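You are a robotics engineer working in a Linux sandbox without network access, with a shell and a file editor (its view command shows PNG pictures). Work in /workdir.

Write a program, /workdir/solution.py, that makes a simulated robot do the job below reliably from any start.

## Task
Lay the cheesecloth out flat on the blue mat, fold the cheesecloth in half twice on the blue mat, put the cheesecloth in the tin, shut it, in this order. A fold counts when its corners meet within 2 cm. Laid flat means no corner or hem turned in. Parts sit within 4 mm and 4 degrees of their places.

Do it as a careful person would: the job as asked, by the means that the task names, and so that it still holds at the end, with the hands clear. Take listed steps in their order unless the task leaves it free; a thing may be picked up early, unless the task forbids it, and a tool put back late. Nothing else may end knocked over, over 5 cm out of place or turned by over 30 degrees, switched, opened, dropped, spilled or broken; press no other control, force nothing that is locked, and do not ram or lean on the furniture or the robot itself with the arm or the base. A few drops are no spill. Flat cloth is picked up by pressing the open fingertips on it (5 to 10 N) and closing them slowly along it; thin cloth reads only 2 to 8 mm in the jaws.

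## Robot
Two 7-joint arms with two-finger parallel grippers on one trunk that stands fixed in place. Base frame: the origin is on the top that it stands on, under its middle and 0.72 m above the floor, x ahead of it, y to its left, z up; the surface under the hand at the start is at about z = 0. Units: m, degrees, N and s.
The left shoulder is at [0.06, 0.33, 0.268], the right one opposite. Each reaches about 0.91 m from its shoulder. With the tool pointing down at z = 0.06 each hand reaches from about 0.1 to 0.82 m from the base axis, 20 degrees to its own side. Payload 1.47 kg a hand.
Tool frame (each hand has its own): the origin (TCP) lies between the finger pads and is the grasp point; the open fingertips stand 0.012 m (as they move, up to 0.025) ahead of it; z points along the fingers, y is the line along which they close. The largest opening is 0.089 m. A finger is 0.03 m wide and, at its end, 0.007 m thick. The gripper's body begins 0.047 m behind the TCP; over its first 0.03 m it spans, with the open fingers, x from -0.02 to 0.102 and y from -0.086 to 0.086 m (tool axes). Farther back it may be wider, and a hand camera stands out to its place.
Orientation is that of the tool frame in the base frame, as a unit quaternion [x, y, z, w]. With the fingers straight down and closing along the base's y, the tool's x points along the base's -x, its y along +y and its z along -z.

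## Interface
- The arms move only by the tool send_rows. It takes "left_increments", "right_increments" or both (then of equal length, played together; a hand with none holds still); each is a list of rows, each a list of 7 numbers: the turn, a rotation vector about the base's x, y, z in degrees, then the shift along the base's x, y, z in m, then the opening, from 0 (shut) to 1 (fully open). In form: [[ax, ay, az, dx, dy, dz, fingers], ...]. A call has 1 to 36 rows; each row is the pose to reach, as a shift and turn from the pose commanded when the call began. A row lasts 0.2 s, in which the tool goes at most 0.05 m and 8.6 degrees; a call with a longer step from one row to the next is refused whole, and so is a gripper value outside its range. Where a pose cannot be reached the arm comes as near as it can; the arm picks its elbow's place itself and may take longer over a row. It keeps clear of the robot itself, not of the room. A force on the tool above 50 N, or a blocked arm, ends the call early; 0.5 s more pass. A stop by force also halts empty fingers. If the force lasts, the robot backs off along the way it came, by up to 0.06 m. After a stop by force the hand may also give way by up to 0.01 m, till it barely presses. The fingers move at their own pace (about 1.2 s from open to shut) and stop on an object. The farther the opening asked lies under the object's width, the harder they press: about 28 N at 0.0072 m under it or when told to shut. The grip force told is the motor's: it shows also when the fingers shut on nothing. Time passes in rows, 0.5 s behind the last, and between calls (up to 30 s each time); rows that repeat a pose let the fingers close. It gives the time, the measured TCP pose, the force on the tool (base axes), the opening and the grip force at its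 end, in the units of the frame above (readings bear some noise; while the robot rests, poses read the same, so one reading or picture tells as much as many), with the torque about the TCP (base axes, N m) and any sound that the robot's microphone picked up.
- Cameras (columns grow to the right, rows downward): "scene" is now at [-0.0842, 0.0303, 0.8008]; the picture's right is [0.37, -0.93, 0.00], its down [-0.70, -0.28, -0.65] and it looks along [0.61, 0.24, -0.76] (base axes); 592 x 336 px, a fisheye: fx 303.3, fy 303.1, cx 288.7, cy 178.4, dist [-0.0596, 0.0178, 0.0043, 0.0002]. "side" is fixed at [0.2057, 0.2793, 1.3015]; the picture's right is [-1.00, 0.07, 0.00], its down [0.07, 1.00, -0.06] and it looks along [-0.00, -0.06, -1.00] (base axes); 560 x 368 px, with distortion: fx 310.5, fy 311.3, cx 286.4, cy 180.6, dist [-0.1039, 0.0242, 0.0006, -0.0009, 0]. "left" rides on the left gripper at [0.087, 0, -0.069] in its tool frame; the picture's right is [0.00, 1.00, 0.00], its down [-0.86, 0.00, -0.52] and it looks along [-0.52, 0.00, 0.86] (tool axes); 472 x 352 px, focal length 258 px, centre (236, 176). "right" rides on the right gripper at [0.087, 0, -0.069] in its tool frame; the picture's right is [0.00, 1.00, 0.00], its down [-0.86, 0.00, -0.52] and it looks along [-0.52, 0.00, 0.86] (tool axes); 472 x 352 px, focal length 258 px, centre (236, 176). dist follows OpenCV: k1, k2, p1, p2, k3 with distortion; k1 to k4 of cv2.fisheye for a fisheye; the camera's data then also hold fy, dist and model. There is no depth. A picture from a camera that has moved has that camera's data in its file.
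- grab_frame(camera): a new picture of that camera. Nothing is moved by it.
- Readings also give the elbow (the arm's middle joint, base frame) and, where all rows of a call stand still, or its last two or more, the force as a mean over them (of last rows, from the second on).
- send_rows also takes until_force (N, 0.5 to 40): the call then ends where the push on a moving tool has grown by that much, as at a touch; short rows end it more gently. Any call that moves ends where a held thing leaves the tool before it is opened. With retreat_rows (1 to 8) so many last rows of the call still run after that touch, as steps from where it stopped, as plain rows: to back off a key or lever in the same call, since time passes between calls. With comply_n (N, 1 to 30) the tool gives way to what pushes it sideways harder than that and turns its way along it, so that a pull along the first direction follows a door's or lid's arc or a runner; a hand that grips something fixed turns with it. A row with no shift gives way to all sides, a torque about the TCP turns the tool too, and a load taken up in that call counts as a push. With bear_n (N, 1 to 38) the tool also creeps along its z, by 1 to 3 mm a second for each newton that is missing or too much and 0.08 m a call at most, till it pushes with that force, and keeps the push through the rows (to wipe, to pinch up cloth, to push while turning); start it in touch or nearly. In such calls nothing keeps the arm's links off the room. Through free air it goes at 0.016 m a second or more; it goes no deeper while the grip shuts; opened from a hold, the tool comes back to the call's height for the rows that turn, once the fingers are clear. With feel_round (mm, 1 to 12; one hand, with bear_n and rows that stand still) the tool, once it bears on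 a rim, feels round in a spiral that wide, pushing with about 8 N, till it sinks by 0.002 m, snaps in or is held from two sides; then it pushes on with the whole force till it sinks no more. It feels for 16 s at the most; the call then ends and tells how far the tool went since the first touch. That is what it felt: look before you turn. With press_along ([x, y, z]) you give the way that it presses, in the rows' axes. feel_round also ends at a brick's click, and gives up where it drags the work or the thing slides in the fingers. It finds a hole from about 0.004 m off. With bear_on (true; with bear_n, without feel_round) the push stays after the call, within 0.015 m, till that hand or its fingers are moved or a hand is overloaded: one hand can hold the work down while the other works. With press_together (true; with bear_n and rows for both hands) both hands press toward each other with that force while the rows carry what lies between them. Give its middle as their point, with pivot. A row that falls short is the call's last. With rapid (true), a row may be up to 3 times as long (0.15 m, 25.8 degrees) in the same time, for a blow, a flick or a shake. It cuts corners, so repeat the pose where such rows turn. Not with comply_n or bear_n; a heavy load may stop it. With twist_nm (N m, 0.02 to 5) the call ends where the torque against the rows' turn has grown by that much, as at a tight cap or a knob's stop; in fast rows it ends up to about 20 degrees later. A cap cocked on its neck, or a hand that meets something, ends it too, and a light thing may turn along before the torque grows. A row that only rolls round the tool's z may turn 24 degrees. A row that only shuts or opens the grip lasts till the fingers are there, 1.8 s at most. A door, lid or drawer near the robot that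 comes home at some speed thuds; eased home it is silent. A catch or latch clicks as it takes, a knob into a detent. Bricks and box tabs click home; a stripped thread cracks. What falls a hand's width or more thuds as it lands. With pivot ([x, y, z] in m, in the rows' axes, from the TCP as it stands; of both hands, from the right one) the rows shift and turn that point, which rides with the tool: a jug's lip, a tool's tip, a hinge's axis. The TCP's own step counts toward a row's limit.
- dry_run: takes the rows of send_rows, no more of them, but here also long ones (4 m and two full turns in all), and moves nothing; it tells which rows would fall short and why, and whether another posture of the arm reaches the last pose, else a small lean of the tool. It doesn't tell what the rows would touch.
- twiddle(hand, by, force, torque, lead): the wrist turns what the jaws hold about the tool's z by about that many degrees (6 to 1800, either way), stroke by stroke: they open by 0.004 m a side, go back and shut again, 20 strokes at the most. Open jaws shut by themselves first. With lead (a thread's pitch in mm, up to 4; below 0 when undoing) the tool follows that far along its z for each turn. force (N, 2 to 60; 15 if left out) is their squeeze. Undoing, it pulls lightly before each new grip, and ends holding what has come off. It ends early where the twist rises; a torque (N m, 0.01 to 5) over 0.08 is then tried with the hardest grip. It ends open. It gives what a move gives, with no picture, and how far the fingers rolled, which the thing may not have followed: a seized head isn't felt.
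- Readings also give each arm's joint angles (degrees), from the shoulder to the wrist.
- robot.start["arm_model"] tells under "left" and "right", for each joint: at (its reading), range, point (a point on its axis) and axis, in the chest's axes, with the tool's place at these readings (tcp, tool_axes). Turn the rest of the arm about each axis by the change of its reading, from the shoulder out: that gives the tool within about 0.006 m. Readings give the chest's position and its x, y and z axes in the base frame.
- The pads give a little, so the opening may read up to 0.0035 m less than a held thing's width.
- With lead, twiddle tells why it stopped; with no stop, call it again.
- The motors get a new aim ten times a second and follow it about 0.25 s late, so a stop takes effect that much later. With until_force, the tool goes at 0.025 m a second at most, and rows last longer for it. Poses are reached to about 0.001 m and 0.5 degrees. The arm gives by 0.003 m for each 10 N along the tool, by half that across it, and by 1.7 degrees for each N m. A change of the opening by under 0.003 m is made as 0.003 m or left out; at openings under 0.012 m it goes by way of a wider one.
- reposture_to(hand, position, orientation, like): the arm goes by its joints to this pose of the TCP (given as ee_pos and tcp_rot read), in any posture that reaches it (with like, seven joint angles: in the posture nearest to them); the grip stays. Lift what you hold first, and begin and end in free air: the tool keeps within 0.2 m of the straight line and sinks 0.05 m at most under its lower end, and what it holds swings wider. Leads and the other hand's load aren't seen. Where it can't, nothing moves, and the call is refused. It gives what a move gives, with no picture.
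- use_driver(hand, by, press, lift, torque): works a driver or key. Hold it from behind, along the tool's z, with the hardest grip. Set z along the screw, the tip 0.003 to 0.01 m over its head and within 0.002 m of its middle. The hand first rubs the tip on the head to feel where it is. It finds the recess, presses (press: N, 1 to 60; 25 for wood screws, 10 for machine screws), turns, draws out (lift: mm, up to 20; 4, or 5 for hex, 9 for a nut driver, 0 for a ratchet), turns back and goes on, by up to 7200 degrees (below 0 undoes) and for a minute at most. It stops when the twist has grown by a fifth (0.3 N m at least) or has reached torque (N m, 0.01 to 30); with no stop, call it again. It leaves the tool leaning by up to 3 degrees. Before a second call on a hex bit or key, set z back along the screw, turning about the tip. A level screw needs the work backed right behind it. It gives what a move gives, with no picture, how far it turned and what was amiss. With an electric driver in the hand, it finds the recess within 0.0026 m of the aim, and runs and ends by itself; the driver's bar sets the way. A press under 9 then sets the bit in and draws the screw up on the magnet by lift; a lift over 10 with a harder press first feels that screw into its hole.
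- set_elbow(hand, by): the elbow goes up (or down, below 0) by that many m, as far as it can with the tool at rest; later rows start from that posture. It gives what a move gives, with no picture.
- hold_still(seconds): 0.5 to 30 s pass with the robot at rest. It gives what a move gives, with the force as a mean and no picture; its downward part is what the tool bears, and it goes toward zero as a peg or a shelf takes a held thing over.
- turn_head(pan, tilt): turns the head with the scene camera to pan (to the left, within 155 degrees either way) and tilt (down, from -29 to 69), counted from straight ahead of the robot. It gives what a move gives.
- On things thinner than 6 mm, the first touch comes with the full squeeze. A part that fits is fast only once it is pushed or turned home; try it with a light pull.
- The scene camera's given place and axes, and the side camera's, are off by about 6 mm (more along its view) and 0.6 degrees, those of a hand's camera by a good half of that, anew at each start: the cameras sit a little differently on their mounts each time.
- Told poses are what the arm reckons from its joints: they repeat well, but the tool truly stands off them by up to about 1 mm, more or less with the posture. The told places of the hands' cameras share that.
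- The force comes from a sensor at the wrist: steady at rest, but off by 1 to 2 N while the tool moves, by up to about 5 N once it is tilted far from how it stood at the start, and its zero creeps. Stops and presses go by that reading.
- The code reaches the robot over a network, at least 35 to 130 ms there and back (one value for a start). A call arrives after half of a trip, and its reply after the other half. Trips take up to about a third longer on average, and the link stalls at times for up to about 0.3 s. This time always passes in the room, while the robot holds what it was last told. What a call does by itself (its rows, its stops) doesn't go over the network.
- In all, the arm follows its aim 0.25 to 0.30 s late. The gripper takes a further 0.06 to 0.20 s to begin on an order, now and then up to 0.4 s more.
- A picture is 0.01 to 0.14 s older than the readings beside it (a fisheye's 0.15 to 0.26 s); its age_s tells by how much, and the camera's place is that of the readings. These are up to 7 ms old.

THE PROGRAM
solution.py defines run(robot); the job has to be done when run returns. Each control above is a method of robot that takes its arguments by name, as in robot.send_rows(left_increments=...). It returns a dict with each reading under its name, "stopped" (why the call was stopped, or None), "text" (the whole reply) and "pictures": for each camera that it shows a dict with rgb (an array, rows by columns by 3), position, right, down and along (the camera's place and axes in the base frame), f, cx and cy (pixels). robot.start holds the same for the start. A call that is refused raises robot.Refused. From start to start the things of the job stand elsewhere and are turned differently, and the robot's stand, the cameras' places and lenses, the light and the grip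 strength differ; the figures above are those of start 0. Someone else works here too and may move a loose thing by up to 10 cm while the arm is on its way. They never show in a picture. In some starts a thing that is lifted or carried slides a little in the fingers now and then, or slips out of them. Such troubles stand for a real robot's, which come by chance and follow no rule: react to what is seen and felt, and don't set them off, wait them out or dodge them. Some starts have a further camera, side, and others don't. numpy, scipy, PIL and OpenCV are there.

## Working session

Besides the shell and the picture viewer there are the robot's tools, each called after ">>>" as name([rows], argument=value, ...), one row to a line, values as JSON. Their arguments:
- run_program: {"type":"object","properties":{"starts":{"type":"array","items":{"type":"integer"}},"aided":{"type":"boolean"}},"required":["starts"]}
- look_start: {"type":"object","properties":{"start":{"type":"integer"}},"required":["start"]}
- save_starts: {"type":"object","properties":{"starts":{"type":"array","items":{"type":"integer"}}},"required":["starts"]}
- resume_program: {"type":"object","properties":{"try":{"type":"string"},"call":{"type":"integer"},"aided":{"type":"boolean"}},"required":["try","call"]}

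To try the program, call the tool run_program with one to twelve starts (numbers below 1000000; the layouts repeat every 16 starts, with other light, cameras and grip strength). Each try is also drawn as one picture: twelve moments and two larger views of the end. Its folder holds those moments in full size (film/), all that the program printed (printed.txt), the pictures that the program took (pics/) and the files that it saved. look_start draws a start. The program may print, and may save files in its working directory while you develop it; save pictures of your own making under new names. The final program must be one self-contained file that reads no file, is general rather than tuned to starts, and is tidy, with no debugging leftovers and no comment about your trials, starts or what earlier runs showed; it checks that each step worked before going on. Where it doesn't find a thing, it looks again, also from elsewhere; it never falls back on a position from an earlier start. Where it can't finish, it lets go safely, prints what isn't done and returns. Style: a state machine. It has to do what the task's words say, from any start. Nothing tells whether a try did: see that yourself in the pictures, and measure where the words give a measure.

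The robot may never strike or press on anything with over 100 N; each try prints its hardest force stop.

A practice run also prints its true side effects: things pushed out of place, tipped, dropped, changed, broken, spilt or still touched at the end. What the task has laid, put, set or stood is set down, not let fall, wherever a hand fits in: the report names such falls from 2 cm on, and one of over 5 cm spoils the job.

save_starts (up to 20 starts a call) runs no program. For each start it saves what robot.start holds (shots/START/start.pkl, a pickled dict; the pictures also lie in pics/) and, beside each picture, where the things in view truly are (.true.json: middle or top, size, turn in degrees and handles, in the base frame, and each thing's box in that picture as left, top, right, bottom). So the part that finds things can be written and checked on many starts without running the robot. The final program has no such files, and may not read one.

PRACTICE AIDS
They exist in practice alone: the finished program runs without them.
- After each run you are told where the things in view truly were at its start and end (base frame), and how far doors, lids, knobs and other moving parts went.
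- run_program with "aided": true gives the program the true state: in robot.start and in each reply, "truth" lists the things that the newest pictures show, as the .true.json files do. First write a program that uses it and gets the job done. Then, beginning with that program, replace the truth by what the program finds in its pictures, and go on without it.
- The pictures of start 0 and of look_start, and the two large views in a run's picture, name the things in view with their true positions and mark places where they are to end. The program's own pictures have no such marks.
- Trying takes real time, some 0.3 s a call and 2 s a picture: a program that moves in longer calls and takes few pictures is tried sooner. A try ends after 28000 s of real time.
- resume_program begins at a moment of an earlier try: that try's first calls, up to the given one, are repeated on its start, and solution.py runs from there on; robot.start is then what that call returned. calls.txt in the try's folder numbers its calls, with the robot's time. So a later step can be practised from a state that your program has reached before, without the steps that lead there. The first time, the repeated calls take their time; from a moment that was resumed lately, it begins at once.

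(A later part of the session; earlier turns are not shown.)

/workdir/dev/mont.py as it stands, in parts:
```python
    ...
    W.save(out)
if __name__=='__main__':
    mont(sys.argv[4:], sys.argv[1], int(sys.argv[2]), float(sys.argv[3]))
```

```bash
cd /workdir; mkdir -p src; cat > src/a_geo.py <<'EOF'
"""Lays a cheesecloth flat on the mat, folds it twice, puts it in the tin and shuts the tin."""
import math
from dataclasses import dataclass

import cv2
import numpy as np
from scipy import ndimage, optimize
from scipy.spatial.transform import Rotation

HANDS = ('left', 'right')
SHOULDER = {'left': np.array([0.06, 0.33]), 'right': np.array([0.06, -0.33])}
JAW = 0.0887                                # widest opening
TIPS = 0.025                                # from the TCP to the shut fingertips
EYE = np.array([0.087, 0.0, -0.069])        # the hand camera in the tool frame
UP = np.array([0.0, 0.0, 1.0])
FINGERS_DOWN = Rotation.from_quat([0, 1, 0, 0])


class Setback(Exception):
    """A step did not go as planned; the job looks again and goes on from what it sees."""


# ---------------------------------------------------------------- geometry

def unit(degrees):
    return np.array([math.cos(math.radians(degrees)), math.sin(math.radians(degrees))])


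def heading(v):
    return math.degrees(math.atan2(v[1], v[0]))


def wrap(degrees, period=360):
    return (degrees + period / 2) % period - period / 2


def length(v):
    return float(np.linalg.norm(v))


def direction(v):
    return v / length(v)


def cross(a, b):
    return a[..., 0] * b[..., 1] - a[..., 1] * b[..., 0]


def azimuth(hand, point):
    return heading(np.asarray(point)[:2] - SHOULDER[hand])


def wrist_yaw(hand, point, yaw):
    """The same yaw, counted within the range that the wrist has at that point."""
    middle = azimuth(hand, point) - 180
    return middle + wrap(yaw - middle)


class Pose:
    """A tool pose. The jaws close along yaw + 90 and the camera stands toward yaw + 180.
    lean is a level vector that says where the fingertips point; its length is in degrees."""

    def __init__(self, pos, yaw, lean=(0, 0)):
        self.pos, self.yaw, self.lean = np.array(pos, float), float(yaw), np.array(lean, float)
        self.rot = Rotation.from_rotvec([self.lean[1], -self.lean[0], 0], degrees=True) \
            * Rotation.from_euler('z', self.yaw, degrees=True) * FINGERS_DOWN

    @classmethod
    def placing(cls, tool_point, place, yaw, lean=(0, 0)):
        """The pose that brings a point of the tool to a place."""
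        pose = cls(place, yaw, lean)
        return pose.moved(-pose.rot.apply(tool_point))

    @classmethod
    def tips_at(cls, place, yaw, lean=(0, 0)):
        return cls.placing([0, 0, TIPS], place, yaw, lean)

    @property
    def tips(self):
        return self.pos + self.rot.apply([0, 0, TIPS])

    def moved(self, shift):
        return Pose(self.pos + shift, self.yaw, self.lean)

    def toward(self, other, share):
        return Pose(self.pos + (other.pos - self.pos) * share, self.yaw + (other.yaw - self.yaw) * share,
                    self.lean + (other.lean - self.lean) * share)

    def angle_to(self, other):
        return math.degrees((other.rot * self.rot.inv()).magnitude())


class ArmModel:
    """Foresees the joint angles and the elbow's place, which the robot picks by itself."""

    def __init__(self, hand, model, chest):
        self.hand, self.zero = hand, np.radians(model['at'])
        self.points, self.tcp = np.array(model['point']) + chest, np.array(model['tcp']) + chest
        self.axes = np.array([direction(np.array(axis)) for axis in model['axis']])
        self.tool = np.array(model['tool_axes']).T

    def forward(self, joints):
        """The TCP, the tool's axes, and a point on and the axis of each joint."""
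        turn, shift, points, axes = np.eye(3), np.zeros(3), [], []
        for point, axis, angle in zip(self.points, self.axes, joints - self.zero):
            points.append(turn @ point + shift)
            axes.append(turn @ axis)
            step = cv2.Rodrigues(axis * angle)[0]
            turn, shift = turn @ step, shift + turn @ (point - step @ point)
        return turn @ self.tcp + shift, turn @ self.tool, np.array(points), np.array(axes)

    def solve(self, joints, pose, steps, movable=1.0):
        """The joints (degrees) that reach the pose with the least change, the elbow, and what error is left."""
        joints, goal = np.radians(joints), pose.rot.as_matrix()
        for _ in range(steps):
            tcp, tool, points, axes = self.forward(joints)
            error = np.r_[pose.pos - tcp, 0.3 * cv2.Rodrigues(goal @ tool.T)[0].ravel()]
            if length(error) < 5e-4:
                break
            jacobian = np.vstack([np.cross(axes, tcp - points).T, 0.3 * axes.T]) * movable
            change = jacobian.T @ np.linalg.solve(jacobian @ jacobian.T + 1e-5 * np.eye(6), error)
            joints = joints + change / max(1, length(change) / 0.6)
        return np.degrees(joints), points[3], length(error)

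    def upright(self, pose):
        """The posture for a pose that has the elbow straight above the line from shoulder to wrist."""
        side = -1 if self.hand == 'left' else 1
        bearing = azimuth(self.hand, pose.pos - pose.rot.apply([0, 0, 0.25]))
        guess = [side * bearing, 0, 0, 120, 0, 60, -side * (pose.yaw - bearing + 180)]
        return self.solve(guess, pose, 14, np.array([1, 1, 0, 1, 1, 1, 1]))

EOF
cat > src/b_body.py <<'EOF'

# ---------------------------------------------------------------- the arms

class Body:
    """Moves the arms. It keeps them from stretching fully, winding up, or backing an elbow into the room."""
    ROW = 0.2

    def __init__(self, robot):
        self.robot, self.now = robot, dict(robot.start)
        chest = np.array(robot.start['chest position'])
        self.model = {h: ArmModel(h, robot.start['arm_model'][h], chest) for h in HANDS}
        self.grip = {h: min(1.0, self.gap(h) / JAW) for h in HANDS}
        self.elbow_limit = -0.05

    def gap(self, hand):
        return self.now[hand + '_finger_gap']

    def joints(self, hand):
        return self.now[hand + '_joint angles']

    def pose(self, hand):
        pos, rot = np.array(self.now[hand + '_ee_pos']), Rotation.from_quat(self.now[hand + '_tcp_rot'])
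        z = rot.apply([0, 0, 1])
        lean = unit(heading(z)) * math.degrees(math.atan2(length(z[:2]), -z[2]))
        yaw = heading((rot * Pose(pos, 0, lean).rot.inv()).apply([1, 0, 0])) if length(lean) < 1e-6 else \
            heading((Rotation.from_rotvec([-lean[1], lean[0], 0], degrees=True) * rot).apply([-1, 0, 0]))
        wound = azimuth(hand, pos) - 180 + self.joints(hand)[6] * (1 if hand == 'left' else -1)
        return Pose(pos, wound + wrap(yaw - wound), lean)

    def call(self, control, **arguments):
        try:
            reply = getattr(self.robot, control)(**arguments)
        except self.robot.Refused as refusal:
            raise Setback(f'{control} was refused: {refusal}') from None
        self.now.update(reply)
        return reply

    def picture(self, camera):
        return self.call('grab_frame', camera=camera)['pictures'][camera]

    def sound(self, posture, spare=0.0):
        """Whether a posture keeps within the limits; spare (0 to 1) asks for room beyond them."""
        joints, elbow, error = posture
        return (error < 0.004 and 20 + 30 * spare < joints[3] < 178 - 10 * spare and abs(joints[6]) < 174 - 8 * spare
                and elbow[0] > self.elbow_limit + 0.03 * spare)

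    def easy(self, hand, pose):
        return self.sound(self.model[hand].upright(pose), 1.0)

    def eased(self, hand, place, yaw, way=None):
        """The fingertips at a place, the tool leaning no more than the arm needs: along way, or else radially."""
        way = unit(azimuth(hand, place)) if way is None else way
        sign = 1 if length(np.asarray(place)[:2] - SHOULDER[hand]) > 0.45 else -1
        for lean in range(0, 50, 5):
            pose = Pose.tips_at(place, yaw, sign * lean * way)
            if self.easy(hand, pose):
                return pose
        raise Setback(f'the {hand} hand does not reach {np.round(place, 2)}')

    def route(self, goals, speed, turn):
        """Rows for each hand through its poses; the hands pass their poses together."""
        goals = {h: g if isinstance(g, list) else [g] for h, g in goals.items()}
        last, rows = {h: self.pose(h) for h in goals}, {h: [] for h in goals}
        for i in range(max(map(len, goals.values()))):
            ahead = {h: g[min(i, len(g) - 1)] for h, g in goals.items()}
            seconds = max(max(length(ahead[h].pos - last[h].pos) / speed,
                              math.hypot(ahead[h].yaw - last[h].yaw, length(ahead[h].lean - last[h].lean)) / turn)
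                          for h in goals)
            count = max(1, math.ceil(seconds / self.ROW))
            for h in goals:
                rows[h] += [last[h].toward(ahead[h], k / count) for k in range(1, count + 1)]
            last = ahead
        return rows

    def passable(self, hand, rows):
        joints = self.joints(hand)
        for pose in rows:
            posture = self.model[hand].solve(joints, pose, 4)
            joints = posture[0]
            if not self.sound(posture):
                return False
        return True

    def play(self, rows, grips=None, **options):
        """Sends the rows, in as many calls as it takes. grips gives each hand's opening, one for all rows or one each."""
        count = len(next(iter(rows.values())))
        grips = {h: np.broadcast_to((grips or {}).get(h, self.grip[h]), count) for h in rows}
        done = 0
        while done < count:
            starts = {h: self.pose(h) for h in rows}
            end = min(count, done + 36)
            end = next((i for i in range(done + 1, end) if any(abs(rows[h][i].yaw - starts[h].yaw) > 150 for h in rows)), end)
            increments = {h + '_increments': [[*(pose.rot * starts[h].rot.inv()).as_rotvec(degrees=True).tolist(),
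                                               *(pose.pos - starts[h].pos).tolist(), float(grip)]
                                              for pose, grip in zip(rows[h][done:end], grips[h][done:end])] for h in rows}
            self.grip.update({h: float(grips[h][end - 1]) for h in rows})
            reply = self.call('send_rows', **increments, **options)
            if reply['stopped']:
                break
            done = end
        return reply

    def move(self, goals, speed=0.22, turn=38, grips=None, wait=0, **options):
        """Moves the hands along straight lines. With a stop asked for in options, tells whether that stop came."""
        rows = self.route(goals, speed, turn)
        for hand, poses in rows.items():
            if not self.passable(hand, poses):
                raise Setback(f'the {hand} arm cannot go straight to {poses[-1].pos.round(2)}')
            poses += poses[-1:] * wait
        stopped = self.play(rows, grips, **options)['stopped']
        if stopped and not options:
            raise Setback(stopped)
        for hand, poses in rows.items():
            if not options and length(poses[-1].pos - self.pose(hand).pos) > 0.015:
                raise Setback(f'the {hand} hand fell short of {poses[-1].pos.round(2)}')
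        return bool(stopped)

    def go(self, hand, pose, grip=None):
        """Takes an empty hand to a pose, from free air to free air."""
        here = self.pose(hand)
        posture = self.model[hand].upright(pose)
        if not self.sound(posture):
            raise Setback(f'the {hand} hand does not reach {pose.pos.round(2)}')
        near = length(pose.pos - here.pos) < 0.35 and abs(pose.yaw - here.yaw) < 70 and abs(self.joints(hand)[2]) < 25
        if near and self.passable(hand, self.route({hand: pose}, 0.22, 38)[hand]):
            self.move({hand: pose}, grips=None if grip is None else {hand: grip})
            return
        self.call('reposture_to', hand=hand, position=pose.pos.tolist(), orientation=pose.rot.as_quat().tolist(),
                  like=posture[0].tolist())
        if grip is not None and abs(grip - self.grip[hand]) > 0.05:
            self.set_grips({hand: grip})

    def set_grips(self, grips):
        self.call('send_rows', **{h + '_increments': [[0] * 6 + [grip]] for h, grip in grips.items()})
        self.grip.update(grips)

    def view_pose(self, hand, point, height, yaws=None):
        """An easy pose from which the hand's camera, that high up, has the point in the part of its picture above the fingers."""
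        here, options = self.pose(hand), []
        for yaw in yaws if yaws is not None else [here.yaw, *range(-360, 0, 45)]:
            yaw = wrist_yaw(hand, point, yaw)
            for lean in (15, 0, 30, -15):
                eye = np.r_[point[:2] - unit(yaw) * height * math.tan(math.radians(22 - lean)), height]
                pose = Pose.placing(EYE, eye, yaw, -unit(yaw) * lean)
                options.append((abs(yaw - here.yaw) + 3 * abs(lean - 12) + 200 * length(pose.pos - here.pos), pose))
        for _, pose in sorted(options, key=lambda option: option[0]):
            if self.easy(hand, pose):
                return pose
        raise Setback(f'the {hand} camera cannot be brought over {np.round(point, 2)}')

EOF
python3 - <<'EOF'
import pickle,time
exec(open('/workdir/src/a_geo.py').read()); exec(open('/workdir/src/b_body.py').read())
np.set_printoptions(precision=3,suppress=True,linewidth=150)
class R: pass
r=R(); r.start=pickle.load(open('/workdir/shots/1/start.pkl','rb'))
b=Body(r); b.elbow_limit=0.225-0.39
for h in HANDS:
    p=b.pose(h); print(p.pos,p.yaw,p.lean,b.model[h].upright(p),b.joints(h))
t=time.time()
for h,pl,yaw in [('right',(0.3,0.12,0.35),-225),('right',(0.33,-0.25,0.015),-225),('left',(0.175,0.13,0.25),-135),('right',(0.175,-0.2,0.25),-225),('left',(0.166,0.335,0.01),-270),('right',(0.166,0.07,0.01),-270),('right',(0.565,0.085,0.27),-270),('left',(0.565,0.35,0.27),-270),('left',(0.2,-0.03,0.0),-225),('left',(0.01,0.6,0.03),-90),('left',(-0.01,0.58,0.03),-90),('left',(0.1,0.535,0.03),-90)]:
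    try: p=b.eased(h,pl,yaw); print(h,pl,p.lean,*b.model[h].upright(p))
    except Setback as e: print(e)
print(time.time()-t)
for h,pt,H in [('right',(0.3,0.03),0.5),('right',(0.36,-0.2),0.28),('left',(0.33,0.08),0.3),('right',(0.27,0.2),0.42),('left',(0.27,0.2),0.42)]:
    t=time.time(); p=b.view_pose(h,np.array(pt),H); print(h,pt,p.pos,p.yaw,p.lean,*b.model[h].upright(p),time.time()-t)
EOF
```

```text
[0.387 0.531 0.246] 0.0 [-0.115  0.   ] (array([-31.575, -17.137,   0.   , 131.428,  -0.062,  65.802, 148.453]), array([0.029, 0.311, 0.563]), 0.0002456528414284645) [-43.5, -17.4, 10.9, 131.4, 3.5, 65.8, 145.5]
[0.385 0.074 0.351] 0.0 [0. 0.] (array([  51.246,    8.324,    0.   ,   86.612,    0.006,   85.061, -128.754]), array([ 0.119, -0.256,  0.55 ]), 7.348430694806816e-06) [47.5, 8.4, 4.1, 86.5, -0.6, 85.1, -128.4]
right (0.3, 0.12, 0.35) [0. 0.] [ 61.942   7.417   0.     83.806   0.006  88.775 106.942] [ 0.102 -0.251  0.552] 2.3087674506802748e-05
right (0.33, -0.25, 0.015) [0. 0.] [ 16.531 -11.718   0.    167.001   0.015  24.715  61.52 ] [ 0.052 -0.332  0.565] 1.0859722245183832e-06
left (0.175, 0.13, 0.25) [ 0. -0.] [ 60.117 -51.16    0.    149.108   0.003  82.048 105.118] [-0.037  0.499  0.493] 1.796020631063074e-06
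right (0.175, -0.2, 0.25) [0. 0.] [ 48.554 -65.049   0.    154.196   0.003  90.852  93.553] [-0.101 -0.513  0.439] 0.00023063787553353302
left (0.166, 0.335, 0.01) [-39.956  -1.885] [ -2.709  -3.575   0.    163.888  -0.005  59.682 -92.702] [0.094 0.332 0.564] 7.500563523568947e-06
right (0.166, 0.07, 0.01) [0. 0.] [ 75.178  10.791   0.    140.731   0.015  28.476 165.168] [ 0.087 -0.227  0.546] 2.0403247047985643e-05
right (0.565, 0.085, 0.27) [3.863 3.175] [ 39.424  33.883   0.     60.293   0.005  80.822 129.426] [ 0.22  -0.199  0.482] 6.414437888245449e-06
left (0.565, 0.35, 0.27) [0. 0.] [ -2.273   5.069   0.     99.871   0.002  75.055 -92.27 ] [0.138 0.333 0.555] 0.0002469838670222789
left (0.2, -0.03, 0.0) [ 0. -0.] [ 68.777   8.565   0.    146.52    0.007  24.91   23.775] [0.095 0.241 0.55 ] 6.361810525721368e-05
left (0.01, 0.6, 0.03) [-0.  0.] [-100.478  -16.962    0.     167.939    0.007   29.019  -10.481] [0.066 0.295 0.563] 0.0003131749341103891
left (-0.01, 0.58, 0.03) [ 1.348 -4.815] [-105.627  -16.351    0.     166.035    0.008   35.312  -15.631] [0.069 0.299 0.564] 0.00020494652348196303
left (0.1, 0.535, 0.03) [ -2.873 -14.722] [-78.955 -17.882   0.    166.19    0.005  46.688  11.044] [0.052 0.291 0.563] 0.00016469274857812253
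0.07360243797302246
right (0.3, 0.03) [0.305 0.03  0.411] -1.4210854715202004e-14 [-15.   0.] [  48.956    2.161    0.      83.553   11.609  103.986 -129.194] [ 0.102 -0.282  0.559] 0.00012135769260476051 0.006857872009277344
right (0.36, -0.2) [ 0.392 -0.2    0.191] 2.842170943040401e-14 [-15.  -0.] [  18.484   -7.889    0.     130.143    4.956   72.065 -163.642] [ 0.071 -0.326  0.565] 5.488131476439468e-05 0.0066945552825927734
left (0.33, 0.08) [0.33  0.051 0.211] -90.0 [-0. 15.] [ 51.313  -5.276   0.    124.393  -9.743  72.921 145.181] [0.076 0.31  0.564] 0.00012018010304940236 0.007877111434936523
right (0.27, 0.2) [0.285 0.2   0.331] 0.0 [-15.  -0.] [  61.242   28.415    0.      61.521   13.227   97.215 -117.914] [ 0.149 -0.167  0.501] 6.504310695390266e-06 0.004449605941772461
left (0.27, 0.2) [0.27  0.185 0.331] -89.99999999999997 [-0. 15.] [ 45.057 -35.41    0.    130.626 -10.58   95.425 135.041] [-0.03   0.42   0.537] 0.00013786942513639586 0.005492687225341797
```

```bash
cd /workdir; python3 - <<'EOF'
s=open('src/b_body.py').read()
s=s.replace("""        yaw = heading((rot * Pose(pos, 0, lean).rot.inv()).apply([1, 0, 0])) if length(lean) < 1e-6 else \\
            heading((Rotation.from_rotvec([-lean[1], lean[0], 0], degrees=True) * rot).apply([-1, 0, 0]))
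""","""        yaw = heading((Rotation.from_rotvec([-lean[1], lean[0], 0], degrees=True) * rot).apply([-1, 0, 0]))
""").replace("joints[3] < 178 - 10 * spare","joints[3] < 178 - 8 * spare")
open('src/b_body.py','w').write(s)
EOF
cat > src/c_see.py <<'EOF'

# ---------------------------------------------------------------- seeing

def project(camera, points):
    """Where points of the base frame fall in the picture of a hand's camera."""
    offset = np.asarray(points, float) - camera['position']
    depth = np.maximum(offset @ camera['along'], 1e-6)
    return np.stack([camera['cx'] - 0.5 + camera['f'] * (offset @ camera['right']) / depth,
                     camera['cy'] - 0.5 + camera['f'] * (offset @ camera['down']) / depth], -1)


def blueness(rgb):
    """A measure of hue that shade does not change: least on wood, more on cloth and metal, most on the mat."""
    logs = np.log(cv2.GaussianBlur(rgb.astype(np.float32), (0, 0), 0.7) + 4)
    return logs[..., 2] - 0.5 * (logs[..., 0] + logs[..., 1])


def disc(radius):
    return cv2.getStructuringElement(cv2.MORPH_ELLIPSE, (2 * radius + 1, 2 * radius + 1))


def opened(mask, radius):
    return cv2.morphologyEx(mask.astype(np.uint8), cv2.MORPH_OPEN, disc(radius)) > 0


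def grown(mask, radius):
    return cv2.dilate(mask.astype(np.uint8), disc(radius)) > 0


def largest(mask):
    labels, count = ndimage.label(mask)
    return labels == 1 + np.bincount(labels.ravel())[1:].argmax() if count else mask


def unhidden(camera):
    """The pixels that show neither the hand's own fingers nor the feet of the arms and the head."""
    value = camera['rgb'].max(2)
    free = np.zeros(value.shape, np.uint8)
    free[2:-2, 2:-2] = 1
    dark = value < 0.42 * np.percentile(value, 75)
    dark[:205] = False
    labels, _ = ndimage.label(opened(dark, 2))
    free[grown(np.isin(labels, np.setdiff1d(labels[-12:], [0])), 4)] = 0
    ring = np.array([unit(a) for a in range(0, 360, 20)])
    posts = [(SHOULDER[h], radius, top) for h in HANDS for radius, top in ((0.066, 0.012), (0.05, 0.2))]
    for middle, radius, top in posts + [(np.array([-0.01, 0.0]), 0.075, 0.12)]:
        points = np.array([[*(middle + radius * d), z] for d in ring for z in (0, top)])
        points = points[(points - camera['position']) @ camera['along'] > 0.02]
        if len(points) > 2:
            cv2.fillConvexPoly(free, cv2.convexHull(project(camera, points).round().astype(np.int32)), 0)
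    return free


class TopView:
    """A picture redrawn as from straight above on one level, in cells of 1 mm: rows run along x, columns along y."""
    CELL = 0.001

    def __init__(self, camera, level, low, high):
        self.camera, self.level, self.origin = camera, level, np.array(low, float)
        self.x, self.y = np.meshgrid(*(np.arange(a, b, self.CELL) for a, b in zip(low, high)), indexing='ij')
        self.pixels = project(camera, np.stack([self.x, self.y, np.full_like(self.x, level)], -1)).astype(np.float32)
        self.seen = self.warp(unhidden(camera).astype(np.float32)) > 0.99
        self.blue = self.warp(blueness(camera['rgb']))

    def warp(self, image):
        return cv2.remap(image, self.pixels[..., 0], self.pixels[..., 1], cv2.INTER_LINEAR)

    def place(self, cells):
        return self.origin + np.asarray(cells, float)[..., ::-1] * self.CELL

    def cell(self, places):
        return ((np.asarray(places) - self.origin) / self.CELL)[..., ::-1]

    def sample(self, image, places):
        cells = self.cell(places)
        return ndimage.map_coordinates(image.astype(np.float32), [cells[..., 1], cells[..., 0]], order=1)

    def wood(self):
        """The blueness of the table."""
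        values = self.blue[self.seen]
        return float(np.median(values[values < np.percentile(values, 3) + 0.11]))

    def outline(self, mask):
        """The edge of a mask as points 1 mm apart, anticlockwise."""
        contours = cv2.findContours(mask.astype(np.uint8), cv2.RETR_EXTERNAL, cv2.CHAIN_APPROX_NONE)[0]
        points = ndimage.gaussian_filter1d(self.place(max(contours, key=len)[:, 0]), 1.2, axis=0, mode='wrap')
        if cross(points, np.roll(points, -1, 0)).sum() < 0:
            points = points[::-1]
        points = np.vstack([points, points[:1]])
        along = np.r_[0, np.cumsum(np.linalg.norm(np.diff(points, axis=0), axis=1))]
        steps = np.arange(0, along[-1], self.CELL)
        return np.stack([np.interp(steps, along, points[:, k]) for k in (0, 1)], 1)


def fit_line(points):
    middle = points.mean(0)
    way = np.linalg.svd(points - middle, full_matrices=False)[2][0]
    return middle, way if way @ (points[-1] - points[0]) > 0 else -way


def meet(a, b):
    return a[0] + a[1] * cross(b[0] - a[0], b[1]) / cross(a[1], b[1])


@dataclass
class Corner:
    """A corner of the cloth's outline. Its hems run from the tip; the second lies anticlockwise of the first."""
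    tip: np.ndarray
    hems: tuple
    runs: tuple = (0.0, 0.0)        # how far each hem stays straight
    score: float = 0.0              # near 1 for a true corner that lies flat, less for the end of a fold

    @property
    def angle(self):
        return math.degrees(math.atan2(cross(*self.hems), self.hems[0] @ self.hems[1]))

    @property
    def out(self):
        return -direction(self.hems[0] + self.hems[1])


def straight_run(points):
    """How many of the points lie on a line from the first on."""
    count = 10
    while count < len(points):
        middle, way = fit_line(points[:count + 2])
        if np.abs(cross(points[:count + 2] - middle, way)).max() > 0.0012 + 0.00002 * count:
            break
        count += 2 + count // 20
    return count


class Cloth:
    """The cloth in one view: its outline and the corners of that."""

    def __init__(self, view, mask):
        self.view, self.mask, self.edge = view, mask, view.outline(mask)
        self.area = mask.sum() * view.CELL ** 2
        self.middle = np.array([view.x[mask].mean(), view.y[mask].mean()])
        self.in_sight = view.sample(ndimage.distance_transform_edt(view.seen) * view.CELL, self.edge) > 0.005
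        self.corners = sorted(self.find_corners(), key=lambda corner: -corner.score)

    @classmethod
    def find(cls, view, wood, table):
        blue = view.blue - wood
        core = largest(opened((blue > 0.11) & (blue < 0.30) & view.seen & table, 4))
        if core.sum() < 2500:
            return None
        labels, _ = ndimage.label(opened((blue > 0.10) & (blue < 0.5) & view.seen & table, 2) & grown(core, 12))
        return cls(view, ndimage.binary_fill_holes(labels == np.bincount(labels[core]).argmax()))

    def find_corners(self):
        edge, count = self.edge, len(self.edge)
        before, after = edge - np.roll(edge, 9, 0), np.roll(edge, -9, 0) - edge
        bend = np.degrees(np.arctan2(cross(before, after), (before * after).sum(1)))
        for i in np.flatnonzero((bend > 38) & (bend == ndimage.maximum_filter1d(bend, 19, mode='wrap')) & self.in_sight):
            sides = [edge[(i + sign * np.arange(4, min(420, count // 2))) % count] for sign in (1, -1)]
            runs = [straight_run(side) for side in sides]
            lines = [fit_line(side[:min(run, 36)]) for side, run in zip(sides, runs)]
            corner = Corner(edge[i], (lines[0][1], lines[1][1]), tuple((run + 4) * 0.001 for run in runs))
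            if 25 < corner.angle < 140:
                corner.tip = meet(*lines)
                blunt = np.linalg.norm(edge - corner.tip, axis=1).min()
                corner.score = min(1, min(corner.runs) / 0.035) \
                    * math.exp(-((corner.angle - 90) / 18) ** 2 - (max(0, blunt - 0.0025) / 0.002) ** 2)
                yield corner

    def corner_toward(self, way, reach=0.025):
        """The best corner at the cloth's far end in a direction; where there is none, one made up at that end."""
        end = self.edge[np.argmax(self.edge @ way)]
        there = [c for c in self.corners if (end - c.tip) @ way < reach and c.score > 0.08]
        return there[0] if there else Corner(end, (unit(heading(way) + 135), unit(heading(way) - 135)))

EOF
cat > src/d_job.py <<'EOF'

# ---------------------------------------------------------------- the job

MAT_TOP = 0.003
PINCH = 0.45            # the opening from which flat cloth is pinched up
PINCH_AT = 0.026        # the middle of a pinch, along the hem that the jaws close along ...
PINCH_IN = 0.012        # ... and in from that hem
TAIL = PINCH_AT + PINCH * JAW / 2       # the cloth that a pinch takes up, with its loose end


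class Job:
    def __init__(self, robot):
        self.body = Body(robot)
        self.wood = {}
        self.side = 0.29

    # ---- looking

    def table_view(self, hand):
        return TopView(self.body.picture(hand), MAT_TOP, (0.0, -0.5), (self.edge_x, self.mat_high[1] + 0.02))

    def see_cloth(self, hand, point, height, yaws=None):
        self.body.go(hand, self.body.view_pose(hand, np.asarray(point), height, yaws), 1.0)
        view = self.table_view(hand)
        self.wood.setdefault(hand, view.wood())
        cloth = Cloth.find(view, self.wood[hand], True)
        if cloth is None:
            raise Setback('the cloth is not in sight')
        return cloth

    # ---- handling cloth

    def pinch(self, spots, level=MAT_TOP, opening=PINCH):
        """Pinches up the cloth. spots gives each hand's place and yaw."""
        body = self.body
        poses = {h: body.eased(h, [*place, level + 0.004], wrist_yaw(h, place, yaw), self.across(h, place, yaw))
                 for h, (place, yaw) in spots.items()}
        for hand, pose in poses.items():
            if abs(pose.yaw - body.pose(hand).yaw) > 60:
                body.go(hand, pose.moved(0.09 * UP))
        body.move({h: pose.moved(0.05 * UP) for h, pose in poses.items()}, grips=dict.fromkeys(poses, opening))
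        body.move(poses, speed=0.12)
        closing = [opening, opening, *np.linspace(opening, 0, 9)[1:-2], 0.0]
        body.call('send_rows', bear_n=7, **{h + '_increments': [[0] * 6 + [float(g)] for g in closing] for h in poses})
        body.grip.update(dict.fromkeys(poses, 0.0))
        body.move({h: pose.moved(0.025 * UP) for h, pose in poses.items()})
        self.check_hold(poses)

    @staticmethod
    def across(hand, place, yaw):
        """The way, away from the shoulder, in which the tool can lean with both fingertips still level."""
        return unit(yaw) * math.copysign(1, unit(yaw) @ unit(azimuth(hand, place)))

    def check_hold(self, hands):
        for hand in hands:
            if self.body.gap(hand) < 0.0007:
                raise Setback(f'the {hand} hand holds no cloth')

    @staticmethod
    def corner_spot(corner, hem, along=PINCH_AT):
        """The place and yaw for a pinch at a corner that closes along its first (0) or second (1) hem."""
        return corner.tip + corner.hems[hem] * along + corner.hems[1 - hem] * PINCH_IN, heading(corner.hems[hem]) + 90

    def let_go(self, hands, opening=PINCH + 0.1):
        body = self.body
        here = {h: body.pose(h) for h in hands}
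        rise = {h: abs(p.rot.apply([0, opening * JAW / 2, 0])[2]) for h, p in here.items()}
        body.play({h: [p.moved(rise[h] * k / 3 * UP) for k in (1, 2, 3, 3, 3)] for h, p in here.items()},
                  {h: np.array([1, 2, 3, 4, 4]) * opening / 4 for h in hands})
        body.move({h: p.moved((rise[h] + 0.07) * UP) for h, p in here.items()})

    def stretch(self, most):
        """Draws the hands apart till the cloth between them is taut; gives their distance."""
        body = self.body
        here = {h: body.pose(h) for h in HANDS}
        way = direction(here['left'].tips - here['right'].tips)
        taut = body.move({'left': here['left'].moved(way * most / 2), 'right': here['right'].moved(-way * most / 2)},
                         speed=0.025, until_force=2.5)
        self.check_hold(HANDS)
        return length(body.pose('left').tips - body.pose('right').tips), taut

    def both(self, x, y, z, span, yaws, way=None):
        """Poses for both hands, side by side."""
        return {h: self.body.eased(h, [x, y + sign * span / 2, z], yaw, way) for h, sign, yaw in zip(HANDS, (1, -1), yaws)}

    def carry(self, *stages, **options):
        self.body.move({h: [stage[h] for stage in stages] for h in stages[0]}, **options)
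        self.check_hold(stages[0])

    # ---- states

    def draw_out(self):
        """Takes the heap by its best corner and draws it out; the opposite corner trails behind."""
        body = self.body
        cloth = self.see_cloth('right', self.cloth_at + [0.03, 0], 0.33)
        corner = max(cloth.corners, key=lambda c: c.score * min(sum(c.runs), 0.2) * length(c.tip - cloth.middle))
        self.pinch({'right': self.corner_spot(corner, 0)}, 0.0)
        x = float(np.clip(self.edge_x - 0.15, 0.32, 0.38))
        here = body.pose('right')
        top = body.eased('right', [x, 0.14, 0.35], -225)
        self.carry({'right': body.eased('right', here.tips * 0.6 + top.tips * 0.4 + 0.08 * UP, (here.yaw + top.yaw) / 2)}, {'right': top}, wait=2)
        self.carry({'right': body.eased('right', [x, -0.17, 0.04], -225)}, {'right': body.eased('right', [x, -0.25, 0.02], -225)}, speed=0.18)
        return 'halve'

    def halve(self):
        """Takes the trailing corner too and lays the cloth down as a triangle, one side corner standing out."""
        body = self.body
        held = body.pose('right').tips[:2]
        cloth = self.see_cloth('left', held + [0, 0.3], 0.3, [-135, -180, -90])
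        corner = cloth.corner_toward(direction(cloth.edge[np.argmax(np.linalg.norm(cloth.edge - held, axis=1))] - held))
        place, yaw = self.corner_spot(corner, 1, float(np.clip(corner.runs[1] - 0.03, PINCH_AT, 0.06)))
        self.pinch({'left': (place, yaw)}, 0.0)
        yaws, y = (-135, -225), -0.02
        span = min(length(place - held), 0.30)
        start = max(0.175, self.edge_x - 0.31)
        self.carry(self.both(start + 0.08, y, 0.26, span, yaws))
        span = self.stretch(0.12)[0] - 0.015
        self.carry(self.both(start, y, 0.26, span, yaws), wait=2)
        end = self.edge_x - 0.025
        self.carry(self.both(start + 0.16, y, 0.07, span, yaws), self.both(end, y, 0.012, span, yaws), speed=0.15)
        self.let_go(['left'])
        return 'take_side_corner'

    def take_side_corner(self):
        body = self.body
        held = body.pose('right').tips[:2]
        cloth = self.see_cloth('left', held + [-0.15, 0.17], 0.3, [-225, -180, -135])
        corner = cloth.corner_toward(unit(180))
        self.pinch({'left': self.corner_spot(corner, 1)}, 0.0)
        return 'lay'

    def lay(self):
        """With two neighbouring corners held: lets the cloth hang, then draws it over the table's edge onto the mat."""
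        body = self.body
        yaws, way = (-270, -270), unit(0)
        here = {h: body.pose(h) for h in HANDS}
        span = min(length(here['left'].tips - here['right'].tips), self.side - 0.05)
        y = self.mat_low[1] + 0.015 + self.side / 2
        hang = self.both(self.edge_x - 0.08, y - 0.05, 0.29, span, yaws, way)
        self.carry({h: body.eased(h, (here[h].tips * 2 + hang[h].tips) / 3 + 0.06 * UP, (2 * here[h].yaw + hang[h].yaw) / 3) for h in HANDS}, hang)
        span = self.stretch(0.10)[0] - 0.008
        self.dev('hang')
        drop = self.side - TAIL
        self.carry(self.both(self.edge_x + 0.04, y, drop + 0.03, span, yaws, way),
                   self.both(self.edge_x + 0.04, y, drop - 0.04, span, yaws, way), wait=2)
        end = self.mat_high[0] - 0.012 - drop
        self.carry(self.both(self.edge_x - 0.07, y, 0.11, span, yaws, way), self.both(end + 0.08, y, 0.035, span, yaws, way),
                   self.both(end, y, MAT_TOP + 0.006, span, yaws, way), speed=0.12)
        self.let_go(HANDS)
        self.cloth_at = np.array([end - TAIL + self.side / 2, y])
        return 'inspect'

EOF
cat > src/z_dev.py <<'EOF'

import time, pickle, os, traceback, builtins
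np.set_printoptions(precision=3, suppress=True, linewidth=200)
T0 = time.time()
def log(*a):
    with open('log.txt', 'a') as F: builtins.print(*a, file=F)
def start_no(): return int(os.getcwd().split('start')[-1].split('_')[0])
def truth(body, name, key=None):
    for t in body.now.get('truth') or []:
        if t['name'] == name and (key is None or key in t): return t
def own(body):
    c = truth(body, 'cheesecloth')
    return c and np.array(c['own_corners'])
_call = Body.call
_n = [0]
def call(self, control, **a):
    t = self.now['time']
    r = _call(self, control, **a)
    extra = [l[:160] for l in r['text'].split('\n') if not l.startswith(('time', 'left_', 'right_', 'chest', 'head', 'right joints', 'left joints', 'taken', 'hardest', 'stops so'))]
    who = f'{sys._getframe(1).f_code.co_name}<{sys._getframe(2).f_code.co_name}<{sys._getframe(3).f_code.co_name}'
    with open('moves.txt', 'a') as F:
        builtins.print(f"{r['time']:.1f} +{r['time']-t:.1f} {control} {who}", *[f"| {h[0]} {self.pose(h).tips} {self.pose(h).yaw:.0f} {self.pose(h).lean.round(0)} g{self.gap(h)*1e3:.1f} J{np.array(self.joints(h)).round(0).astype(int).tolist()} F{self.now[h+'_ft_force']}" for h in HANDS if h + '_increments' in a or a.get('hand') == h], *extra, file=F)
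    if extra and control != 'dry_run' and 'as much as was asked' not in str(extra): log(f"{r['time']:.1f} note", extra)
    if control == 'grab_frame':
        _n[0] += 1
        pickle.dump((r['pictures'][a['camera']], {k: v for k, v in self.now.items() if k not in ('pictures', 'arm_model')}), open(f"p{_n[0]:03d}_{STATE[0]}_{a['camera']}.pkl", 'wb'))
        c = truth(self, 'cheesecloth') or {}
        log(f"{r['time']:.1f} pic {_n[0]} {STATE[0]} own {c.get('own_corners')} open {c.get('lies_open')} top {c.get('top_z')}")
    return r
Body.call = call
import sys
STATE = ['']
Corner.__repr__ = lambda s: f'C({s.tip} ang {s.angle:.0f} out {heading(s.out):.0f} run {s.runs[0]*1e3:.0f},{s.runs[1]*1e3:.0f} sc {s.score:.2f})'
_see = Job.see_cloth
def see(self, *a, **k):
    c = _see(self, *a, **k); o = own(self.body)
    for x in c.corners:
        i = None
        if o is not None:
            d = np.linalg.norm(o[:, :2] - x.tip, axis=1); i = f'= own {d.argmin()} err {((x.tip-o[d.argmin(),:2])*1e3).round(0)}' if d.min() < 0.015 else None
        if x.score > 0.3 or i: log('    ', x, i)
    log(f'     area {c.area:.4f} wood {c.view.wood():.3f}')
    return c
Job.see_cloth = see
def dev(self, tag, cam='scene'):
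    s = STATE[0]; STATE[0] = tag; self.body.picture(cam); STATE[0] = s
Job.dev = dev
EOF
cat > src/x1.py <<'EOF'

def park(job, hand):
    b = job.body
    b.go(hand, Pose.tips_at([0.38, 0.55, 0.2], -150) if hand == 'left' else Pose.tips_at([0.40, -0.22, 0.2], -200))

def inspect(job):
    park(job, 'left')
    c = job.cloth = job.see_cloth('right', job.cloth_at, 0.42, [-270, -225, -180])
    return 'fold1' if truth(job.body, 'cheesecloth')['lies_open'] > 0.8 else None

def arc(b, hand, S, E, yaw, ts, zs):
    return [b.eased(hand, [*(S + (E - S) * t), z], yaw) for t, z in zip(ts, zs)]

def fold1(job):
    b = job.body; c = job.cloth
    FL, FR = c.corner_toward(unit(45)), c.corner_toward(unit(-45))
    spots = {'left': job.corner_spot(FL, 0), 'right': job.corner_spot(FR, 1)}
    job.pinch(spots)
    here = {h: b.pose(h) for h in HANDS}
    d = max(0.02, 0.25 - c.corner_toward(unit(135)).tip[0])
    job.carry({h: b.eased(h, here[h].tips + [d - 0.02, 0, 0.015], here[h].yaw) for h in HANDS}, speed=0.12)
    job.carry({h: b.eased(h, here[h].tips + [d - 0.06, 0, 0.045], here[h].yaw) for h in HANDS}, {h: b.eased(h, here[h].tips + [d - 0.125, 0, 0.058], here[h].yaw) for h in HANDS}, speed=0.12, wait=1)
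    job.dev('mid', 'left'); job.dev('mid', 'right')
    o = own(b)[:, :2]; near = o[np.argsort(o[:, 0])[:2]]; near = dict(zip(HANDS, near[np.argsort(-near[:, 1])]))
    w = direction(near['left'] - near['right']); u = np.array([w[1], -w[0]])
    span = length(here['left'].tips - here['right'].tips); mid = (near['left'] + near['right']) / 2 + u * TAIL
    E = {h: mid + s * w * span / 2 for h, s in zip(HANDS, (1, -1))}
    b.move({h: arc(b, h, b.pose(h).tips[:2], E[h], here[h].yaw, (0.6, 1, 1), (0.055, 0.022, 0.011)) for h in HANDS}, speed=0.1)
    job.dev('land', 'left')
    job.let_go(HANDS)
    job.dev('freed', 'left')
    job.cloth_at = mid + u * 0.03
    park(job, 'right')
    job.cloth = job.see_cloth('left', job.cloth_at, 0.36, [-180, -135, -90])
    return 'fold2'

def fold2(job):
    b = job.body; c = job.cloth
    NL, FL, NR, FR = (c.corner_toward(unit(a)).tip for a in (135, 45, -135, -45))
    L, R = (NL + FL) / 2, (NR + FR) / 2; u = direction(R - L)
    inset = [PINCH_AT, 0.016][start_no() % 2]
    job.pinch({'left': (L + u * inset, heading(u) - 90)})
    job.dev('lift', 'left')
    here = b.pose('left')
    b.move({'left': arc(b, 'left', here.tips[:2], R - u * (inset + 0.02), here.yaw, (0.2, 0.5), (0.065, 0.085))}, speed=0.1)
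    job.dev('mid', 'left')
    o = own(b)[:, :2]; R = R + u * 0; R = R + u * (o[np.argsort(o[:, 1])[:2]].mean(0) - R) @ np.outer(u, u) * 0 + u * ((o[np.argsort(o[:, 1])[:2]].mean(0) - R) @ u)
    b.move({'left': arc(b, 'left', b.pose('left').tips[:2], R - u * (inset + 0.02), here.yaw, (0.6, 1, 1), (0.06, 0.03, 0.015))}, speed=0.1)
    job.dev('land', 'left')
    job.let_go(['left'])
    job.cloth = job.see_cloth('left', R - u * 0.07, 0.3, [-180, -135, -90])
    return None

def run(robot):
    job = Job(robot); b = job.body
    mat = np.array(truth(b, 'blue mat')['top'][:2])
    job.mat_low, job.mat_high = mat - [0.19, 0.2], mat + [0.19, 0.2]; job.edge_x = mat[0] + 0.22; b.elbow_limit = mat[0] - 0.39
    job.cloth_at = np.array(truth(b, 'cheesecloth')['centre'][:2])
    b.call('turn_head', pan=15, tilt=55)
    state = 'draw_out'
    try:
        while state:
            STATE[0] = state
            state = globals()[state](job) if state in globals() else getattr(job, state)()
    except Exception:
        log(traceback.format_exc()); print(traceback.format_exc()[-300:])
    print(STATE, round(time.time() - T0))
EOF
cat src/a_geo.py src/b_body.py src/c_see.py src/d_job.py src/z_dev.py src/x1.py > solution.py; python3 -c "import ast;ast.parse(open('solution.py').read())"
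```

```text
(no output)
```

```bash
cd /workdir; python3 - <<'EOF'
s=open('src/b_body.py').read()
s=s.replace("174 - 8 * spare","174 - 4 * spare")
open('src/b_body.py','w').write(s)
s=open('src/d_job.py').read()
s=s.replace('''        self.wood = {}
''','''        self.wood = {}
        self.twist = {}         # for a hand that holds cloth: its yaw less the heading in which the cloth leaves it
''')
s=s.replace('''        """Pinches up the cloth. spots gives each hand's place and yaw."""
        body = self.body
        poses = {h: body.eased(h, [*place, level + 0.004], wrist_yaw(h, place, yaw), self.across(h, place, yaw))
                 for h, (place, yaw) in spots.items()}
''','''        """Pinches up the cloth. For each hand: the place, the way in which the jaws close and the cloth leaves them,
        and the yaw that suits best."""
        body, poses = self.body, {}
        for hand, (place, way, suits) in spots.items():
            yaws = [wrist_yaw(hand, place, heading(way) + turn) for turn in (90, -90)]
            yaw = min((y for y in yaws if abs(y - azimuth(hand, place) + 180) < 165), key=lambda y: abs(y - suits))
            self.twist[hand] = yaw - heading(way)
            poses[hand] = body.eased(hand, [*place, level + 0.004], yaw, self.across(hand, place, yaw))
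''')
s=s.replace('''    def corner_spot(corner, hem, along=PINCH_AT):
        """The place and yaw for a pinch at a corner that closes along its first (0) or second (1) hem."""
        return corner.tip + corner.hems[hem] * along + corner.hems[1 - hem] * PINCH_IN, heading(corner.hems[hem]) + 90
''','''    def corner_spot(corner, hem, suits, along=PINCH_AT):
        """A pinch at a corner that closes along its first (0) or second (1) hem."""
        return corner.tip + corner.hems[hem] * along + corner.hems[1 - hem] * PINCH_IN, corner.hems[hem], suits

    def yaw_for(self, hand, way):
        """The yaw at which the cloth leaves a hand's jaws with that heading."""
        return wrist_yaw(hand, [0.35, 0.1], way + self.twist[hand])
''')
s=s.replace("self.corner_spot(corner, 0)}","self.corner_spot(corner, 0, -180)}")
s=s.replace("""        top = body.eased('right', [x, 0.14, 0.35], -225)""","""        yaw = self.yaw_for('right', 45)
        top = body.eased('right', [x, 0.14, 0.35], yaw)""").replace("0.04], -225)","0.04], yaw)").replace("0.02], -225)","0.02], yaw)")
s=s.replace("""        place, yaw = self.corner_spot(corner, 1, float(np.clip(corner.runs[1] - 0.03, PINCH_AT, 0.06)))
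        self.pinch({'left': (place, yaw)}, 0.0)
        yaws, y = (-135, -225), -0.02
        span = min(length(place - held), 0.30)""","""        spot = self.corner_spot(corner, 1, -160, float(np.clip(corner.runs[1] - 0.03, PINCH_AT, 0.06)))
        self.pinch({'left': spot}, 0.0)
        yaws, y = (self.yaw_for('left', -45), self.yaw_for('right', 45)), -0.02
        span = min(length(spot[0] - held), 0.30)""")
s=s.replace("{'left': self.corner_spot(corner, 1)}","{'left': self.corner_spot(corner, 1, -200)}")
s=s.replace("yaws, way = (-270, -270), unit(0)","yaws, way = [self.yaw_for(h, 0) for h in HANDS], unit(0)")
open('src/d_job.py','w').write(s)
s=open('src/x1.py').read()
s=s.replace("corner_spot(FL, 0)","corner_spot(FL, 0, -90)").replace("corner_spot(FR, 1)","corner_spot(FR, 1, -270)").replace("(L + u * inset, heading(u) - 90)","(L + u * inset, u, -180)")
open('src/x1.py','w').write(s)
EOF
cat src/a_geo.py src/b_body.py src/c_see.py src/d_job.py src/z_dev.py src/x1.py > solution.py; python3 -c "import ast;ast.parse(open('solution.py').read())"
cat > dev/mock.py <<'EOF'
"""kinematic stand-in for the robot: replays pictures, checks that the program runs"""
import sys,pickle,os,numpy as np,glob
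from scipy.spatial.transform import Rotation
src=open('/workdir/solution.py').read(); G={'__name__':'sol'}; 
import types; mod=types.ModuleType('sol'); sys.modules['sol']=mod; G=mod.__dict__; exec(src,G)
n=int(sys.argv[1]); os.makedirs(f'/tmp/mock_start{n}',exist_ok=True); os.chdir(f'/tmp/mock_start{n}')
for f in glob.glob('*'): os.remove(f)
import json
class R:
    class Refused(Exception): pass
    def __init__(s):
        s.start=pickle.load(open(f'/workdir/shots/{n%16}/start.pkl','rb')); s.start['truth']=json.load(open(f'/workdir/shots/{n%16}/pics/000_scene.true.json'))['things']
        s.now=dict(s.start); s.m={h:G['ArmModel'](h,s.start['arm_model'][h],np.array(s.start['chest position'])) for h in G['HANDS']}
        s.pics=sys.argv[2:]
    def rep(s,dt): s.now['time']+=dt; return {**s.now,'text':'','stopped':None,'pictures':{}}
    def set(s,h,p,r,like=None):
        P=types.SimpleNamespace(pos=p,rot=r); s.now[h+'_joint angles']=s.m[h].solve(like or s.now[h+'_joint angles'],P,8)[0].tolist()
        s.now[h+'_ee_pos']=p.tolist(); s.now[h+'_tcp_rot']=r.as_quat().tolist()
    def send_rows(s,**a):
        for h in G['HANDS']:
            rows=a.get(h+'_increments')
            if not rows: continue
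            assert len(rows)<=36; p0=np.array(s.now[h+'_ee_pos']); r0=Rotation.from_quat(s.now[h+'_tcp_rot']); last=(p0,r0)
            for row in rows:
                p,r=p0+row[3:6],Rotation.from_rotvec(row[:3],degrees=True)*r0
                assert np.linalg.norm(p-last[0])<=0.05 and np.degrees((r*last[1].inv()).magnitude())<=8.6 and 0<=row[6]<=1,row
                s.set(h,p,r); last=(p,r); s.now[h+'_finger_gap']=max(0.003,row[6]*0.0887)
            k=len(rows)
        return s.rep(k*0.2+0.6)
    def reposture_to(s,hand,position,orientation,like): s.set(hand,np.array(position),Rotation.from_quat(orientation),like); return s.rep(3)
    def turn_head(s,**a): return s.rep(1)
    def dry_run(s,**a): return {**s.rep(0.1),'text':'every row is in reach'}
    def grab_frame(s,camera):
        import cv2
        r=s.rep(0.1)
        if camera=='scene': r['pictures']={camera:s.start['pictures']['scene']}; return r
        rot=Rotation.from_quat(s.now[camera+'_tcp_rot']); cam=dict(position=np.array(s.now[camera+'_ee_pos'])+rot.apply([0.087,0,-0.069]),right=rot.apply([0,1,0]),down=rot.apply([-0.856,0,-0.517]),along=rot.apply([-0.517,0,0.856]),f=258.4,cx=236,cy=176)
        T={t['name']:t for t in s.start['truth']}; m=np.array(T['blue mat']['top'][:2]); img=np.zeros((352,472,3),np.uint8); img[:]=(170,140,95)
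        def poly(p,c): cv2.fillPoly(img,[(G['project'](cam,np.c_[p,np.full(len(p),0.003)])*16).clip(-1e5,1e5).astype(np.int32)],c,cv2.LINE_AA,4)
        sq=np.array([[1,1],[-1,1],[-1,-1],[1,-1]]); poly(m+sq*[0.19,0.2],(55,85,150))
        st=G['STATE'][0]; far=m[0]+0.19; x=np.clip(far-0.12,0.32,0.38); A=np.array(T['cheesecloth']['own_corners'][3][:2]); U=G['unit']; d=G['heading'](A-T['cheesecloth']['centre'][:2])
        c=m+[0.033,-0.04]
        shape={'draw_out':np.array([A,A+0.11*U(d+135),A+0.2*U(d+160),A+0.22*U(d+180),A+0.2*U(d+200),A+0.11*U(d+225)]),'halve':np.array([[x,-0.27],[x+0.09,0.0],[x,0.09],[x-0.09,0]]),
          'take_side_corner':np.array([[far,-0.21],[far,0.18],[far-0.21,-0.02]]),'inspect':c+sq*0.145,'fold1':c+[0.07,0]+sq*[0.072,0.145]}.get(st,c+[0.07,-0.07]+sq*0.072)
        poly(shape,(190,180,140)); cam['rgb']=img; r['pictures']={camera:cam}
        if st in('inspect','mid'): T['cheesecloth'].update(lies_open=1,own_corners=np.c_[c+[0.1*(st=='mid'),0]+sq*0.145,np.zeros(4)].tolist())
        return r
G['run'](R())
EOF
for n in 0 1 2 4 13 14; do python3 dev/mock.py $n; done; tail -5 /tmp/mock_start1/moves.txt
```

```text
Traceback (most recent call last):
  File "/workdir/dev/mock.py", line 48, in <module>
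    G['run'](R())
    ~~~~~~~~^^^^^
  File "<string>", line 721, in run
  File "<string>", line 635, in call
ValueError: call stack is not deep enough
Traceback (most recent call last):
  File "/workdir/dev/mock.py", line 48, in <module>
    G['run'](R())
    ~~~~~~~~^^^^^
  File "<string>", line 721, in run
  File "<string>", line 635, in call
ValueError: call stack is not deep enough
Traceback (most recent call last):
  File "/workdir/dev/mock.py", line 48, in <module>
    G['run'](R())
    ~~~~~~~~^^^^^
  File "<string>", line 721, in run
  File "<string>", line 635, in call
ValueError: call stack is not deep enough
Traceback (most recent call last):
  File "/workdir/dev/mock.py", line 48, in <module>
    G['run'](R())
    ~~~~~~~~^^^^^
  File "<string>", line 721, in run
  File "<string>", line 635, in call
ValueError: call stack is not deep enough
Traceback (most recent call last):
  File "/workdir/dev/mock.py", line 48, in <module>
    G['run'](R())
    ~~~~~~~~^^^^^
  File "<string>", line 721, in run
  File "<string>", line 635, in call
ValueError: call stack is not deep enough
Traceback (most recent call last):
  File "/workdir/dev/mock.py", line 48, in <module>
    G['run'](R())
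    ~~~~~~~~^^^^^
  File "<string>", line 721, in run
  File "<string>", line 635, in call
ValueError: call stack is not deep enough
tail: cannot open '/tmp/mock_start1/moves.txt' for reading: No such file or directory
```

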